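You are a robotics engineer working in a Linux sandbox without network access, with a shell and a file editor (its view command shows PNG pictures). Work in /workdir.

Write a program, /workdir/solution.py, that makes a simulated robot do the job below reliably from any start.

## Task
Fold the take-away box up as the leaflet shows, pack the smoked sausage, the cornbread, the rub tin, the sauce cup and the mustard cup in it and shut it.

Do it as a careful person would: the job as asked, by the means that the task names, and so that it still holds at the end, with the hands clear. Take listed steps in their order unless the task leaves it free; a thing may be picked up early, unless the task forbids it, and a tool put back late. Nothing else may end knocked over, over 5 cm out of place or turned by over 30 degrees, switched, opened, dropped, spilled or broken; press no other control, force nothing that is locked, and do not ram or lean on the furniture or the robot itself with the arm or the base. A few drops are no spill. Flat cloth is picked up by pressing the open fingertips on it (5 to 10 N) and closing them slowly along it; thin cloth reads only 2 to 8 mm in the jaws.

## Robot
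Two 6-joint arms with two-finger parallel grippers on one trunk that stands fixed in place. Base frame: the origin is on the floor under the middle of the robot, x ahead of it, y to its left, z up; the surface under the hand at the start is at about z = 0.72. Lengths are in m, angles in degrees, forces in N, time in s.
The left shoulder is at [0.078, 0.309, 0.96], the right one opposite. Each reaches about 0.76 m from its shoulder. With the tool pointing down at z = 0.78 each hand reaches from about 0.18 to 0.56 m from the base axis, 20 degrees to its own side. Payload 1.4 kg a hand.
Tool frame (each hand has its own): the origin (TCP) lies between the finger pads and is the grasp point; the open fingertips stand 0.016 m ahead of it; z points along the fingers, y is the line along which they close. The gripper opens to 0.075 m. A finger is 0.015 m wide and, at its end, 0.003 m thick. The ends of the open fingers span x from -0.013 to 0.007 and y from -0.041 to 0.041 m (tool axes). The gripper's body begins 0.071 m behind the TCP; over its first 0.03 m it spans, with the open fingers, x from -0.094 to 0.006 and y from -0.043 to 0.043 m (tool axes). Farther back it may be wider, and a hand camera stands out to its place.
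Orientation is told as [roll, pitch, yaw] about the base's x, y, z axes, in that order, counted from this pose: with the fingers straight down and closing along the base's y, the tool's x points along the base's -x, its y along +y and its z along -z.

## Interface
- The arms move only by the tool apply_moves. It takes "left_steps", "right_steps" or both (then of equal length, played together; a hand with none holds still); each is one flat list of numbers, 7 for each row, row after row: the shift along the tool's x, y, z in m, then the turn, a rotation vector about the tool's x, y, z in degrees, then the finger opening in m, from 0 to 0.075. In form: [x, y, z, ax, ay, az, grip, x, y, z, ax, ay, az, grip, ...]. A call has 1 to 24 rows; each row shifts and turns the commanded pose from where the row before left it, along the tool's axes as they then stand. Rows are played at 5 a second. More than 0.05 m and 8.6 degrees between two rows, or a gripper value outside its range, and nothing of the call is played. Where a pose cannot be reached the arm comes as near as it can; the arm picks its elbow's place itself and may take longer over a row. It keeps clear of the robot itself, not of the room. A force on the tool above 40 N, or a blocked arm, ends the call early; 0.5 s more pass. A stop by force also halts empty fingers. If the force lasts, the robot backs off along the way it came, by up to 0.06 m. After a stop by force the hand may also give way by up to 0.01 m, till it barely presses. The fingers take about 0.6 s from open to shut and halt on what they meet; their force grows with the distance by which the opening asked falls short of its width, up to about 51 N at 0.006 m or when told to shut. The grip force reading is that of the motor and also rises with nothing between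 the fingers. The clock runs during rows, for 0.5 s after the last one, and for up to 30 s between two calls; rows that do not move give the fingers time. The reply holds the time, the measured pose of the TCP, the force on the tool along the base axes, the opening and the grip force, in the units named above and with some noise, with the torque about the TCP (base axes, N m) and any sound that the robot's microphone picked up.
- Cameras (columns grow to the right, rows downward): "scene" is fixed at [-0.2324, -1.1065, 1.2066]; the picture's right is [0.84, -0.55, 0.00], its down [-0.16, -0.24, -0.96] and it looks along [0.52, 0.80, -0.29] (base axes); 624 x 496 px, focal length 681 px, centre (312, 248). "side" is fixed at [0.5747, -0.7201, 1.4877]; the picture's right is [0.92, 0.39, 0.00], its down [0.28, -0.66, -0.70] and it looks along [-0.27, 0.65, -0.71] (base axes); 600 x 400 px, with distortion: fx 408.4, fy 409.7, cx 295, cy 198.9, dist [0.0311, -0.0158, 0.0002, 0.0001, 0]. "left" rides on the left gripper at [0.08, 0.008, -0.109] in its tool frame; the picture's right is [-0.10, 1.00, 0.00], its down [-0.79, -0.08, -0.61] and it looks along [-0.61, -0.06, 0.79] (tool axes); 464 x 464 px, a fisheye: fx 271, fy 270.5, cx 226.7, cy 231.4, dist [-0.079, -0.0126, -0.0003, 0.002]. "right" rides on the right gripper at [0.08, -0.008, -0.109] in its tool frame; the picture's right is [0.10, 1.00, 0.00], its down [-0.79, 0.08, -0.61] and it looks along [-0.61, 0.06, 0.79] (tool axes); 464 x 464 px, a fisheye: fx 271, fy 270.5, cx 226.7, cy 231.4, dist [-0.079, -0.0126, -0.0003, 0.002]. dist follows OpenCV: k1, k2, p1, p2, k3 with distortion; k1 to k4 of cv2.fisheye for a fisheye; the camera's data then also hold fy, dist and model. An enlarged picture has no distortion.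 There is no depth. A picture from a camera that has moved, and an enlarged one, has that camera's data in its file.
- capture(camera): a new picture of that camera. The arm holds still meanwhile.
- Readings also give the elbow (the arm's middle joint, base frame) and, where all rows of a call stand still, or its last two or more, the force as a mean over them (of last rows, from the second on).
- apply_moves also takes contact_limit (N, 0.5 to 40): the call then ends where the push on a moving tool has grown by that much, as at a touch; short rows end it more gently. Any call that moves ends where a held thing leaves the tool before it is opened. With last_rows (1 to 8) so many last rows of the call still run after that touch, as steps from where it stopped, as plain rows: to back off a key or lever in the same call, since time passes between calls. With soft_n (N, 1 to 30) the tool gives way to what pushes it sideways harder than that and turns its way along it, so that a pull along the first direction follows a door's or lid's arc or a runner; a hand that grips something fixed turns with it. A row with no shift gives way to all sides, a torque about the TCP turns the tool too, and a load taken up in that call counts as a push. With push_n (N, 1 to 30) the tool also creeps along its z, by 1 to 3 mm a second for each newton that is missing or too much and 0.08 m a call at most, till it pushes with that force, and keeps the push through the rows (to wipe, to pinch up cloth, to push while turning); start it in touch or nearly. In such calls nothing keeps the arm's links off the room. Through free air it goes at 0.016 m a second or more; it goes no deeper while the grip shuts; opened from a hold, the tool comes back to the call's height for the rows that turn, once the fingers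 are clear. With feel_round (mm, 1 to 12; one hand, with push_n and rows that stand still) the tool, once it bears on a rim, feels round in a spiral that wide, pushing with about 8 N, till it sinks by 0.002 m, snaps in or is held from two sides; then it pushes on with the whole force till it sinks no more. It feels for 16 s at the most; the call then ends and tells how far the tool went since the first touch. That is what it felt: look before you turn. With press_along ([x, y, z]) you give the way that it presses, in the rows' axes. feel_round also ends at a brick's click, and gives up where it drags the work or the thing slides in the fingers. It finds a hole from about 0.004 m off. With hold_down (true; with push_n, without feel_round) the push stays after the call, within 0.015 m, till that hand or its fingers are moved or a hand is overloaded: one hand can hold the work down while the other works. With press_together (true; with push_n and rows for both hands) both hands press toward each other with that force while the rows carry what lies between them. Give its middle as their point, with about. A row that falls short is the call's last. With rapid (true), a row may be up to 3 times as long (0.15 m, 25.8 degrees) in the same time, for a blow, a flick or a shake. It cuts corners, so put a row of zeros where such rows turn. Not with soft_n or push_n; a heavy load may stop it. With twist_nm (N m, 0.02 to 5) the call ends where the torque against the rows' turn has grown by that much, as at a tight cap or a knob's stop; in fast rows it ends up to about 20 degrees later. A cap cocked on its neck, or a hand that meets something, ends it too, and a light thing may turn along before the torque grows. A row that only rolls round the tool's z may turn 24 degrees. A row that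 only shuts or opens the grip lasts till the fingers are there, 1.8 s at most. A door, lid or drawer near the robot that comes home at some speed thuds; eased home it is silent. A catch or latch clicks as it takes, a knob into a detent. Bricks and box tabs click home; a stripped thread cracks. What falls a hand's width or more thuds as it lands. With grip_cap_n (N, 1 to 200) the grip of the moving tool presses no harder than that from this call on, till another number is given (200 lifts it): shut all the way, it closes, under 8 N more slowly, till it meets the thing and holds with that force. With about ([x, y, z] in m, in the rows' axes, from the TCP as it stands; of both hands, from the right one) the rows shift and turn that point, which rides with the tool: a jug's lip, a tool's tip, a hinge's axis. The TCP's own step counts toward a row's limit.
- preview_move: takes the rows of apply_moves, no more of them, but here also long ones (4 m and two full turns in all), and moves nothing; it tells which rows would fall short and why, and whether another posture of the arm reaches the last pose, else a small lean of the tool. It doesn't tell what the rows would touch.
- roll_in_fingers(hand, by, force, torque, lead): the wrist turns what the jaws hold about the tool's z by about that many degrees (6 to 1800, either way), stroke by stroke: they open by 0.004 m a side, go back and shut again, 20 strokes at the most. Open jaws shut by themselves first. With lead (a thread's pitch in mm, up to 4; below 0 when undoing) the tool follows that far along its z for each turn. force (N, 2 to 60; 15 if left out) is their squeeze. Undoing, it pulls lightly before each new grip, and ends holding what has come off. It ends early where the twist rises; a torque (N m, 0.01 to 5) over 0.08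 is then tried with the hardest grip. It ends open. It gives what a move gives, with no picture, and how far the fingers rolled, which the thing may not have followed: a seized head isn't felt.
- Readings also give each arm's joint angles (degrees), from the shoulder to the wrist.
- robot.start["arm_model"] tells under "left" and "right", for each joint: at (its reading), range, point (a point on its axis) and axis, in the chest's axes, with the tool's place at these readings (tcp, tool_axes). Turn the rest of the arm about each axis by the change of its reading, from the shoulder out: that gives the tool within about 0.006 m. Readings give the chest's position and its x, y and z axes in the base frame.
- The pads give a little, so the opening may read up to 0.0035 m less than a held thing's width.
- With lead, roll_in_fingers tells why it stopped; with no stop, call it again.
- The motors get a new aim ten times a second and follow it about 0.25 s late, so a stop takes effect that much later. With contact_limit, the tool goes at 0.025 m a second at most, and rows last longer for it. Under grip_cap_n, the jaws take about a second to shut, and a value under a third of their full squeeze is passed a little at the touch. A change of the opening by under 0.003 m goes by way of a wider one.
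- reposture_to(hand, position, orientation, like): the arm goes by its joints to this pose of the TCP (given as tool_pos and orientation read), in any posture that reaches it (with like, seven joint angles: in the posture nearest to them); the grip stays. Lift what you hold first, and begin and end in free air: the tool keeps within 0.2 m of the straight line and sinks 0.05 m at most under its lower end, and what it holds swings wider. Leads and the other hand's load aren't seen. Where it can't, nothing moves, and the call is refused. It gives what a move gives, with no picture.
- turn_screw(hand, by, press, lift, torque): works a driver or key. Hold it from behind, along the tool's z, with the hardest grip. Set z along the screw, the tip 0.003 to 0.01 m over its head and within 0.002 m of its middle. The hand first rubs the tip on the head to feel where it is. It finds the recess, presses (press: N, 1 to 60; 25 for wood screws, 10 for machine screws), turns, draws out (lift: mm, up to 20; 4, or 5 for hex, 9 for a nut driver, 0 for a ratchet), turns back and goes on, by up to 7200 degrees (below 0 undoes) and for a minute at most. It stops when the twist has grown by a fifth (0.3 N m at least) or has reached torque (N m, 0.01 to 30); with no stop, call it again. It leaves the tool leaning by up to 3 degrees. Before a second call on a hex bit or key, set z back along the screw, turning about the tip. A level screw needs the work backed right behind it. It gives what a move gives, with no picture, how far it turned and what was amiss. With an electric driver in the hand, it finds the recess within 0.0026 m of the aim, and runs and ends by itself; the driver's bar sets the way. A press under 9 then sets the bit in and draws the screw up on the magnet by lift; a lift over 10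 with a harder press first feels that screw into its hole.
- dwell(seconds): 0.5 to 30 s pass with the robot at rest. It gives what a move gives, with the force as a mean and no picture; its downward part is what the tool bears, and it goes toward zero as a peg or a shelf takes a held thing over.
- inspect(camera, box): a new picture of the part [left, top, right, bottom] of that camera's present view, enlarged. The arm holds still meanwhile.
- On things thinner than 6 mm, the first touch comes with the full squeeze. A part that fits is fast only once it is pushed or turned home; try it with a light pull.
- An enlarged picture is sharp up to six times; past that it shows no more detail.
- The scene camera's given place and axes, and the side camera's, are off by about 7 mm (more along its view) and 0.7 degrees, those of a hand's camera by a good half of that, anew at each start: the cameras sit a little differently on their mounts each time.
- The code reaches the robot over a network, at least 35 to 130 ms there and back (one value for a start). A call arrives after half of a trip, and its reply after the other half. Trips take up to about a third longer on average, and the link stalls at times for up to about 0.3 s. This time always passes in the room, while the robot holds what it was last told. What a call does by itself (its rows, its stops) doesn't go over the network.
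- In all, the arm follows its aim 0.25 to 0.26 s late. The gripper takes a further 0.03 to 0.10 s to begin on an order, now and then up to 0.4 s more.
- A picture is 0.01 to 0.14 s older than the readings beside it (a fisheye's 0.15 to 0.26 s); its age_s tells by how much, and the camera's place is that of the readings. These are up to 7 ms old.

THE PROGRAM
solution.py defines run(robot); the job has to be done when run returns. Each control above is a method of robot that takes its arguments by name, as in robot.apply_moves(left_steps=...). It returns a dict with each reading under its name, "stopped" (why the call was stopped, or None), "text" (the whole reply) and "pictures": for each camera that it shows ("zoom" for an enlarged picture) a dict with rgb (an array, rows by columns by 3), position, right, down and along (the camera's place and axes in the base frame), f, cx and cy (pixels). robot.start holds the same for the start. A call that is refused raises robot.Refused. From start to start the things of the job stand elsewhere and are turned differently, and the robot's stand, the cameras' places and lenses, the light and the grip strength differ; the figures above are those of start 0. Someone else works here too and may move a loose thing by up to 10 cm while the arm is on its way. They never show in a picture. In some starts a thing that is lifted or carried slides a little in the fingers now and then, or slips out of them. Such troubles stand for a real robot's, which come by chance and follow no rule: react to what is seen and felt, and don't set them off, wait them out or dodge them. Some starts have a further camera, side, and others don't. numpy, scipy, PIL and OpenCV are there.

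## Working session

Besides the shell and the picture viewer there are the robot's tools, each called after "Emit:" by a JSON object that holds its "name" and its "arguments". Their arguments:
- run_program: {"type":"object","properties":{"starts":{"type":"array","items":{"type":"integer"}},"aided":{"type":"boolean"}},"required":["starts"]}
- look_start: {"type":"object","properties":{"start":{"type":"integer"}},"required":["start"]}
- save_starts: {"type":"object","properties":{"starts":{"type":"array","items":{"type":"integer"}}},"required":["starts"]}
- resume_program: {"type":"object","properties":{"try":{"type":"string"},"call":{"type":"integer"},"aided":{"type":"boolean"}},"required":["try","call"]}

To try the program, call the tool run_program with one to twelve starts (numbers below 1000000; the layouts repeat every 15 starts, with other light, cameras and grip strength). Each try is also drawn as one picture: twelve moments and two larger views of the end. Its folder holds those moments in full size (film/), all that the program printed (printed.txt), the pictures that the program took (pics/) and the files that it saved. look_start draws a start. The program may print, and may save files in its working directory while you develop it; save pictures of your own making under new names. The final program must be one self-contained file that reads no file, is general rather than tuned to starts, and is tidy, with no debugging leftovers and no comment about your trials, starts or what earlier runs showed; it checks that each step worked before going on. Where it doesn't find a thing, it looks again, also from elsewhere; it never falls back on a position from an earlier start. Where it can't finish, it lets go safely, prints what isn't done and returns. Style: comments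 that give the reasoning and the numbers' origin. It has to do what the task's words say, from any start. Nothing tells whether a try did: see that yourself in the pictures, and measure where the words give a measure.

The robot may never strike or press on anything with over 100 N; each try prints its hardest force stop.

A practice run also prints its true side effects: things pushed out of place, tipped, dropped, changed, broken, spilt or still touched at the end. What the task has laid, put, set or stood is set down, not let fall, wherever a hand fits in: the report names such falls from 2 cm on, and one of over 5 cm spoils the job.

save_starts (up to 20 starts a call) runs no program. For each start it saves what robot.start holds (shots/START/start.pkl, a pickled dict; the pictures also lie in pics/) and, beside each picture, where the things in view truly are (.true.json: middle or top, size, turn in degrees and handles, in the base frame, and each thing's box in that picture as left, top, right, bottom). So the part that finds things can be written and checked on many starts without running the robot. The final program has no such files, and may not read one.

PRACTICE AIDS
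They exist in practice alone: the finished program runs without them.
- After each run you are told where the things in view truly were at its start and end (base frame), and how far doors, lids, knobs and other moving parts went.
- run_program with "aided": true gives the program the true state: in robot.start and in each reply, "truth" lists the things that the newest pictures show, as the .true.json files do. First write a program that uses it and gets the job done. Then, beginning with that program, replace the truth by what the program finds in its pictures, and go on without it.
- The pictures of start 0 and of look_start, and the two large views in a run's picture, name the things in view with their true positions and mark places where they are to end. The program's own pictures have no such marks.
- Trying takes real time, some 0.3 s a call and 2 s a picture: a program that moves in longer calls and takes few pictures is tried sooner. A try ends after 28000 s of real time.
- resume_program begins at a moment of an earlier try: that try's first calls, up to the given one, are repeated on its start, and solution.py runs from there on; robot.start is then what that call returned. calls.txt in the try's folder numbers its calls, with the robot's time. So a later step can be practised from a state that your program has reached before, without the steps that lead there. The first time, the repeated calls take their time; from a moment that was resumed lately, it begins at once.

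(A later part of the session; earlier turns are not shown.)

```bash
cd /workdir && f() { sed 's/ w75 g0//; s/ (1 views)//; s/measure/m/; s/ |  *$//' | cut -c1-$1; }; for s in 17 15; do echo "## $s"; sed -n '/^== folding the ears/,/^== lifting/p' runs/080_start$s/log.txt | grep -E "PLA|measure .* ear|TROUBLE" | f 90 | tr '\n' ';' | sed "s/'//g; s/ ear/E/g"; echo; sed -n '/^== lifting/,$p' runs/080_start$s/log.txt | grep -v "^  look\|^  File\|^    \|closed\|shut P" | f 150 | head -30; done
```

```text
## 17
PLAN frontE+ 0.4 [l, r];165 t296 m frontE+ 54 (2 views) | frontE+=56 ;PLAN frontE+ 0.2 [l, r];181 t326 m frontE+ 80 | frontE+=80 side+=88 ;PLAN frontE+ 0.0 [l, r];196 t352 m frontE+ 85 | frontE+=86 side+=88 ;PLAN backE- 0.7 [r, l];211 t382 m backE- 50 | backE-=52 ;PLAN backE- 0.7 [r, l];227 t410 m backE- 72 | backE-=72 ;PLAN backE- 0.7 [r, l];243 t436 m backE- 82 | backE-=82 ;PLAN backE- 0.7 [r, l];258 t462 m backE- 92 | backE-=91 side-=87 ;PLAN backE+ 2.3 [r, l];274 t494 m backE+ 49 | backE+=50 inner=0 top=-0 front=0 side+=84 ;PLAN backE+ 1.2 [r, l];290 t522 m backE+ 94 | backE+=94 side+=84 ;PLAN frontE- inf [];PLACE 0.5 [0.416 0.037] -176.0;PLAN frontE- 0.3 [l, r];320 t596 m frontE- 50 | frontE-=52 ;PLAN frontE- 0.3 [l, r];335 t622 m frontE- 83 | frontE-=83 ;
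== lifting the inner wall 14:03:04 cpu 90
PLAN edge 2.8 ['l']
346 t646 rolled l 8,-137,-1/8,-191,28 e 6,1,-7 F 2,1,28 w61 g7 | inner=15 top=22 
355 t663 m inner 11 (2 views) !top 0/7 !inner 11/2 | top=7 inner=2 
356 t663 done
MARK p4 356
== locking the front wall 14:03:57 cpu 92
PLAN front 1.1 ['l', 'r']
366 t680 ready l 1,-208,4 e 1,0,0 F 1,1,1 w0 g40 r 38,98,2/19,26,2 e -0,1,-1 F -1,-2,19
367 t682 [18. 27. 22. 38.  4. -5.] l -2,-170,59 e -2,-4,3 F 1,-5,2 w0 g40 | inner=17 top=34 front=13 
368 t684 [45. 42. 22. 33.  3. 12.] l -3,-122,74/-3,-150,68 e -3,-2,-4 F 0,-4,-1 w28 g0 | top=72 front=24 
369 t685 [80. 44. 22. 28.  4. 25.] l -3,-72,78/-3,-123,66 e -3,2,2 F 2,-3,4 w53 g1 | inner=14 top=82 front=14 
370 t686 [90. 60. 24. 26.  6. 60.] l -2,-62,55/-2,-128,41 e -2,-4,-6 F -1,-3,4 w67 g1 | inner=12 front=9 top=94 
371 t688 [90. 85. 28. 26.  7. 95.] l 3,-78,28/4,-145,19 e 3,-21,-16 F 0,-2,0 w67 g1 | inner=7 front=3 top=73 
372 t689 [ 90.  90.  48.  32.   7. 125.] l 12,-90,13/12,-145,12 e 12,-30,-17 F 2,-2,1 w55 g0 | front=11 top=66 
373 t690 [ 90.  90.  68.  42.   7. 135.] l 14,-102,7/14,-143,12 e 14,-37,-7 F 2,-3,5 w41 g1 | front=13 top=72 
374 t692 closing l 12,-107,10/12,-139,14 e 12,-38,1 F 0,-8,6 w32 g11 | top=82 front=15 inner=6 
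376 t693 cap 20 roll 4 push 0 l 11,-119,13/11,-139,15 e 11,-43,3 F -2,-6,3 w20 g11 | top=78 front=16 
377 t695 cap 40 roll 5 push 0 l 12,-130,20 e 12,-44,9 F -2,-7,6 w10 g29 | inner=4 front=23 
378 t697 cap 15 roll 0 push 20 l 12,-134,2 e 12,-48,-9 F -1,-8,22 w10 g12 | top=100 front=-0 
STOP stopped in row 3 (left hand): the held thing left the tool; the commanded pose is now the  [('left', array([ 3.4,  0.9, -4. , -2.1, -5.8,  3.6]))
TROUBLE a move was stopped: stopped in row 3 (left hand): the held thing left the tool; the commanded pose is now the 
397 t737 m front 12 (4 views) | inner=6 front=9 top=52 | dB -1,7 -1
410 t761 m top 60 (4 views) !top 60/52
413 t765 m inner 0 !inner 0/6 !top 59/52
PLAN front 1.1 ['l', 'r']
424 t782 ready l 2,-176,48 e 2,-1,-1 F -0,-0,1 w0 g38 r 43,92,1/24,20,1 e 4,-5,-2 F -2,-2,19
425 t784 [18. 56. 22. 38.  4. -5.] l -2,-136,62/-2,-155,57 e -2,6,-1 F 0,-2,-1 w20 g0 | inner=8 top=74 front=19 
426 t785 [45. 56. 22. 33.  3. 12.] l 0,-110,71/1,-146,62 e 0,1,-4 F 2,-3,-1 w37 g0 | inner=10 top=92 front=23 
427 t786 [80. 56. 22. 28.  4. 25.] l -0,-64,71/-0,-122,56 e -0,5,1 F 3,-3,2 w60 g1 | front=10 top=95 
## 15
PLAN backE- 0.1 [r, l];384 t697 m backE- 59 | backE-=61 ;PLAN backE- 0.1 [r, l];398 t724 m backE- 89 | backE-=90 side-=86 ;PLAN frontE+ 0.2 [l, r];414 t756 m frontE+ 55 | frontE+=56 ;PLAN frontE+ 0.1 [l, r];429 t783 m frontE+ 81 | frontE+=82 ;PLAN frontE+ 0.0 [l, r];445 t809 m frontE+ 81 | frontE+=82 side+=86 ;PLAN frontE+ 0.1 [l, r];460 t834 m frontE+ 82 | frontE+=84 side+=85 ;PLAN backE+ 23.8 [r, l];PLACE 0.5 [0.397 0.04 ] -180.0;PLAN frontE- 0.4 [l, r];489 t912 m frontE- 60 | frontE-=62 back=-1 ;PLAN frontE- 0.2 [l, r];504 t938 m frontE- 85 | frontE-=86 ;PLAN backE+ 2.6 [r, l];519 t964 m backE+ 32 | backE+=33 front=-0 ;PLAN backE+ 0.3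 [r, l];533 t992 m backE+ 62 | backE+=63 ;PLAN backE+ 0.3 [r, l];549 t1020 m backE+ 91 | backE+=91 side+=88 ;
== lifting the inner wall 14:13:14 cpu 214
PLAN edge 3.1 ['l']
PLACE 2.1 [0.441 0.059] -163.0
560 t1059 rolled l 9,-137,0/9,-191,30 e 7,2,-6 F 1,2,30 w62 g8 | inner=15 top=23 
569 t1075 m inner 11 (2 views) !top 0/7 !inner 11/1 | top=7 inner=1 
570 t1075 done
MARK p4 570
== locking the front wall 14:14:41 cpu 231
PLAN front 1.3 ['l', 'r']
581 t1093 ready l 2,-208,3 e 2,0,-0 F -0,-0,1 w0 g39 r -3,99,3/-2,25,3 e -1,2,-0 F -0,-1,20
582 t1094 [18. 27. 22. 38.  4. -5.] l 1,-173,57 e 1,-7,1 F -0,-5,0 w0 g40 | inner=16 top=30 front=14 
583 t1096 [45. 42. 22. 33.  3. 12.] l 1,-125,72/1,-153,66 e 1,-5,-5 F -0,-3,-1 w28 g0 | inner=17 top=71 front=23 
584 t1097 [80. 44. 22. 28.  4. 25.] l 0,-74,75/-0,-125,64 e -0,-1,-1 F 2,-2,2 w52 g0 | inner=16 top=83 front=54 frontE+=86 side+=87 
585 t1098 [90. 60. 24. 26.  6. 60.] l -0,-69,53/0,-134,40 e 0,-10,-7 F -1,-4,4 w67 g2 | inner=11 front=15 top=80 frontE+=84 
586 t1100 [90. 85. 28. 26.  7. 95.] l 7,-76,24/8,-142,14 e 7,-18,-20 F 0,-2,1 w67 g0 | front=22 top=47 inner=6 
587 t1101 [ 90.  90.  48.  32.   7. 125.] l 11,-87,14/11,-142,13 e 11,-27,-16 F 2,-1,0 w55 g1 | front=27 
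588 t1102 [ 90.  90.  68.  42.   7. 135.] l 12,-95,10/12,-137,13 e 12,-30,-5 F 2,-3,5 w42 g1 | front=30 top=54 inner=7 
589 t1104 closing l 11,-98,14/11,-132,17 e 11,-30,5 F 3,-6,7 w34 g20 | front=35 top=56 inner=1 
591 t1106 cap 20 roll 4 push 0 l 11,-100,14/11,-134,14 e 11,-31,3 F -2,-3,4 w34 g18 | front=32 top=53 inner=3 
592 t1107 cap 40 roll 5 push 0 l 11,-100,14/11,-134,14 e 11,-32,3 F -2,-5,3 w34 g39 | top=51 
593 t1109 cap 15 roll 0 push 20 l 12,-99,12/12,-133,15 e 12,-30,3 F 2,-7,27 w34 g18 | front=35 top=52 inner=4 
594 t1110 cap 40 roll -4 push 0 l 11,-98,17/11,-131,22 e 11,-29,9 F 3,-7,4 w34 g38 | front=42 top=51 inner=2 
595 t1112 cap 15 roll -3 push 22 l 11,-99,13/11,-133,17 e 11,-30,4 F -2,-5,26 w34 g18 | front=37 top=52 inner=4 
596 t1113 cap 40 roll 9 push 0 l 10,-101,13/10,-135,11 e 10,-33,1 F -1,-4,4 w34 g38 | front=29 top=51 inner=2 
597 t1115 cap 12 roll 4 push 22 l 12,-100,10/12,-134,11 e 12,-32,-0 F 2,-8,30 w34 g14 | front=31 top=53 inner=4 
TROUBLE the tabs have not clicked home
618 t1158 m front 10 (4 views) !front 10/24 | inner=6 top=41 front=24 | dB 2,35 0
633 t1188 m top 34 (4 views) !top 34/41 !front 19/24
640 t1199 m inner 17 (2 views) !inner 17/6 !top 35/41 | flap=1 
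PLAN front 1.1 ['l', 'r']
```

```bash
cd /workdir && f() { sed 's/ w75 g0//; s/ (1 views)//; s/measure/m/; s/ |  *$//' | cut -c1-$1; }; sed -n '/^640 t1199/,$p' runs/080_start15/log.txt | grep -v "^  look" | f 150 | head -34; echo; head -22 runs/055_start20/log.txt | f 170
```

```text
640 t1199 m inner 17 (2 views) !inner 17/6 !top 35/41 | flap=1 
PLAN front 1.1 ['l', 'r']
651 t1219 ready l 2,-166,63 e 2,0,-1 F -0,-1,1 w0 g36 r 5,95,1/5,20,1 e 5,-3,-2 F 0,-1,20
652 t1221 [23. 35. 22. 38.  4. -5.] l 0,-146,67 e 0,11,3 F 2,-2,1 w9 g0 | inner=7 top=52 front=30 
653 t1222 [45. 42. 22. 33.  3. 12.] l -1,-114,78/-1,-142,71 e -1,6,0 F 2,-2,0 w29 g0 | inner=8 top=61 front=46 
654 t1224 [80. 44. 22. 28.  4. 25.] l -1,-66,78/-1,-117,65 e -1,7,1 F 3,-3,1 w53 g0 | inner=10 top=68 front=76 frontE+=88 frontE-=88 side+=86 
655 t1225 [90. 60. 24. 26.  6. 60.] l -1,-49,60/-1,-114,43 e -1,9,-2 F 1,-1,4 w67 g0 | top=84 inner=14 front=82 frontE+=89 side+=88 
656 t1226 [90. 85. 28. 26.  7. 95.] l -1,-49,49/-0,-114,31 e -0,9,1 F 1,1,8 w67 g1 | top=88 inner=23 front=83 frontE-=89 side+=90 
657 t1228 [ 90.  90.  48.  32.   7. 125.] l 0,-58,29/0,-112,22 e 0,2,-4 F 0,2,3 w55 g2 | front=87 top=81 inner=60 
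658 t1229 [ 90.  90.  68.  42.   7. 135.] l 2,-65,13/2,-107,12 e 2,-0,-4 F 2,3,5 w42 g2 | front=89 inner=64 top=96 
659 t1230 closing l 2,-65,13/2,-89,12 e 2,8,1 F 2,-1,0 w25 g17 | inner=66 top=95 
661 t1232 cap 20 roll 4 push 0 l 2,-69,14/2,-89,12 e 2,7,2 F -2,2,1 w20 g17 | inner=81 top=84 
662 t1234 cap 40 roll 5 push 0 l 1,-76,13/1,-89,12 e 1,3,2 F -3,1,-0 w13 g34 | inner=104 top=71 
663 t1235 cap 15 roll 0 push 20 l 3,-77,8/3,-90,8 e 3,2,-3 F 0,-1,22 w13 g17
STOP stopped in row 2 (left hand): the force on the tool passed its limit at 40 N (the readings [('left', array([ 2.3,  1.9, -3.7,  4. ,  5.5,  2.7]))
TROUBLE a move was stopped: stopped in row 2 (left hand): the force on the tool passed its limit at 40 N (the readings
673 t1247 m front 88 (2 views) !front ear+ 83/90 | top=77 inner=102 side-=89 
688 t1282 m top 69 (4 views) !top 69/77 !front ear+ 82/90 !front 95/90 !front ear- 83/90
701 t1302 m inner 90 (4 views) !front ear+ 82/90 !top 69/77 !inner 90/102 !front ear- 83/90
PLAN front 1.9 ['l', 'r']
712 t1320 ready l 2,-97,30 e 2,-1,8 F 0,-1,2 w0 g40 r 13,97,4/-6,25,4 e 3,-2,1 F 0,1,22 | top=79 inner=100 
713 t1321 [89. 70. 68. 38.  4. -5.] l 2,-92,28/3,-151,22 e 3,-36,1 F -2,-10,4 w59 g0 | front=90 frontE+=91 frontE-=91  heard: click, click
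714 t1322 [89. 70. 68. 33.  3. 12.] l 2,-91,28/2,-147,22 e 2,-32,-3 F -3,-7,1 w56 g0 |  | dB 0,2 0
715 t1324 [89. 70. 68. 28.  4. 25.] l 2,-91,29/2,-143,22 e 2,-28,-7 F -4,-6,1 w52 g0 | inner=99 
716 t1325 [90. 70. 68. 26.  6. 60.] l 3,-91,28/3,-142,21 e 3,-27,-9 F -1,-6,2 w52 g0 | top=80 
717 t1326 [90. 85. 68. 26.  7. 95.] l 3,-97,26/4,-134,27 e 4,-27,-6 F 1,-6,8 w37 g0
718 t1327 [ 90.  90.  68.  32.   7. 125.] l 8,-106,15/8,-143,19 e 8,-37,-9 F 2,-4,4 w38 g0 | inner=97 top=82 
719 t1328 [ 90.  90.  68.  42.   7. 135.] l 8,-107,14/8,-148,18 e 8,-42,-0 F 3,-5,8 w41 g0
720 t1330 closing l 4,-108,10 e 4,-22,-1 F 1,-6,3 w3 g0
727 t1338 m floor 0 !front ear- 83/90 !front ear+ 83/90 | top=83 inner=96 front=90 frontE-=90 frontE+=90 
728 t1338 done
MARK p5 728

PLAN front 1.9 ['l', 'r']
  look l 14 0.70 [-3. -1.  2.] [ 0.3  0.3 -0.9]
262 t587 m inner
266 t592 ready l 3,-208,3 e 3,0,-2 F -0,0,1 w0 g38 r -7,52,5/18,67,6 e 6,-1,3 F 0,1,20 w29 g0
267 t593 [18. 27. 22. 38.  4. -5.] [0.  4.  0.3] l -1,-171,57 e -1,-5,1 F 1,-5,0 w0 g38 | inner=22 top=26 front=14 
268 t594 [45. 42. 22. 33.  3. 12.] [-0.   3.1 -0.7] l -2,-122,76/-2,-149,70 e -2,-1,-2 F 0,-3,-0 w28 g0 | inner=26 top=57 front=29 
269 t595 [80. 44. 22. 28.  4. 25.] [-0.   3.6 -1.7] l -2,-66,80/-2,-117,67 e -2,8,3 F 2,-2,2 w53 g0 | inner=22 front=70 frontE+=87 frontE-=85 side+=86 
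270 t597 [90. 60. 24. 26.  6. 60.] [-0.   3.  -5.2] l -1,-46,64/-1,-110,46 e -1,13,-0 F -0,-1,6 w66 g1 | top=64 inner=25 front=82 frontE+=89 frontE-=96 
271 t598 [90. 85. 28. 26.  7. 95.] [ 0.  -0.6 -7. ] l -0,-44,48/-0,-110,29 e -0,14,-2 F -1,2,6 w68 g2 | top=78 inner=30 frontE-=89 side+=88 
272 t599 [ 90.  90.  48.  32.   7. 125.] [ 0.  -4.  -5.7] l 1,-52,32/1,-108,23 e 1,7,-2 F 1,3,4 w56 g2 | inner=53 front=85 side+=90 
273 t600 [ 90.  90.  68.  42.   7. 135.] [ 0.  -4.9 -4.9] l 3,-66,13/3,-109,12 e 3,-2,-4 F 0,3,4 w42 g1 | front=89 inner=70 top=92 frontE+=90 
274 t602 closing l 2,-68,13/2,-90,13 e 2,6,2 F 3,-1,3 w22 g14 | inner=71 | dB 1,-3 0
276 t604 cap 20 roll 4 push 0 l 1,-74,14/1,-90,13 e 1,3,2 F -0,1,0 w16 g18 | inner=93 top=77 
277 t605 cap 20 roll 0 push 0 l 1,-74,15/1,-90,14 e 1,3,3 F 2,-2,2 w16 g18
278 t607 cap 20 roll 0 push 10 l 3,-74,12/3,-89,11 e 3,4,1 F 3,-1,14 w16 g17 | inner=94 
279 t608 cap 8 roll 0 push 14 l 3,-73,11/3,-89,11 e 3,4,0 F 0,-1,18 w16 g11 | top=76 
280 t610 cap 40 roll 5 push 0 l 2,-85,13 e 2,1,2 F -3,4,2 w10 g38 | inner=109 top=70 
281 t611 cap 40 roll -4 push 0 l 1,-85,14 e 1,0,3 F 3,-3,0 w9 g36 | inner=107 front=90 top=74 frontE-=90 
282 t613 cap 40 roll 5 push 0 l 1,-86,13 e 1,-0,2 F -3,6,2 w10 g34 | inner=109 top=71 
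283 t615 cap 15 roll 0 push 20 l 4,-86,1 e 4,-0,-10 F -1,1,19 w9 g14 | inner=98 top=82  heard: click, click
285 t618 held l 4,-85,0 e 4,0,-11 F 0,-1,18 w9 g13
  look l 19 0.76 [-3.  1.  0.] [ 0.   0.  -0.3]
```

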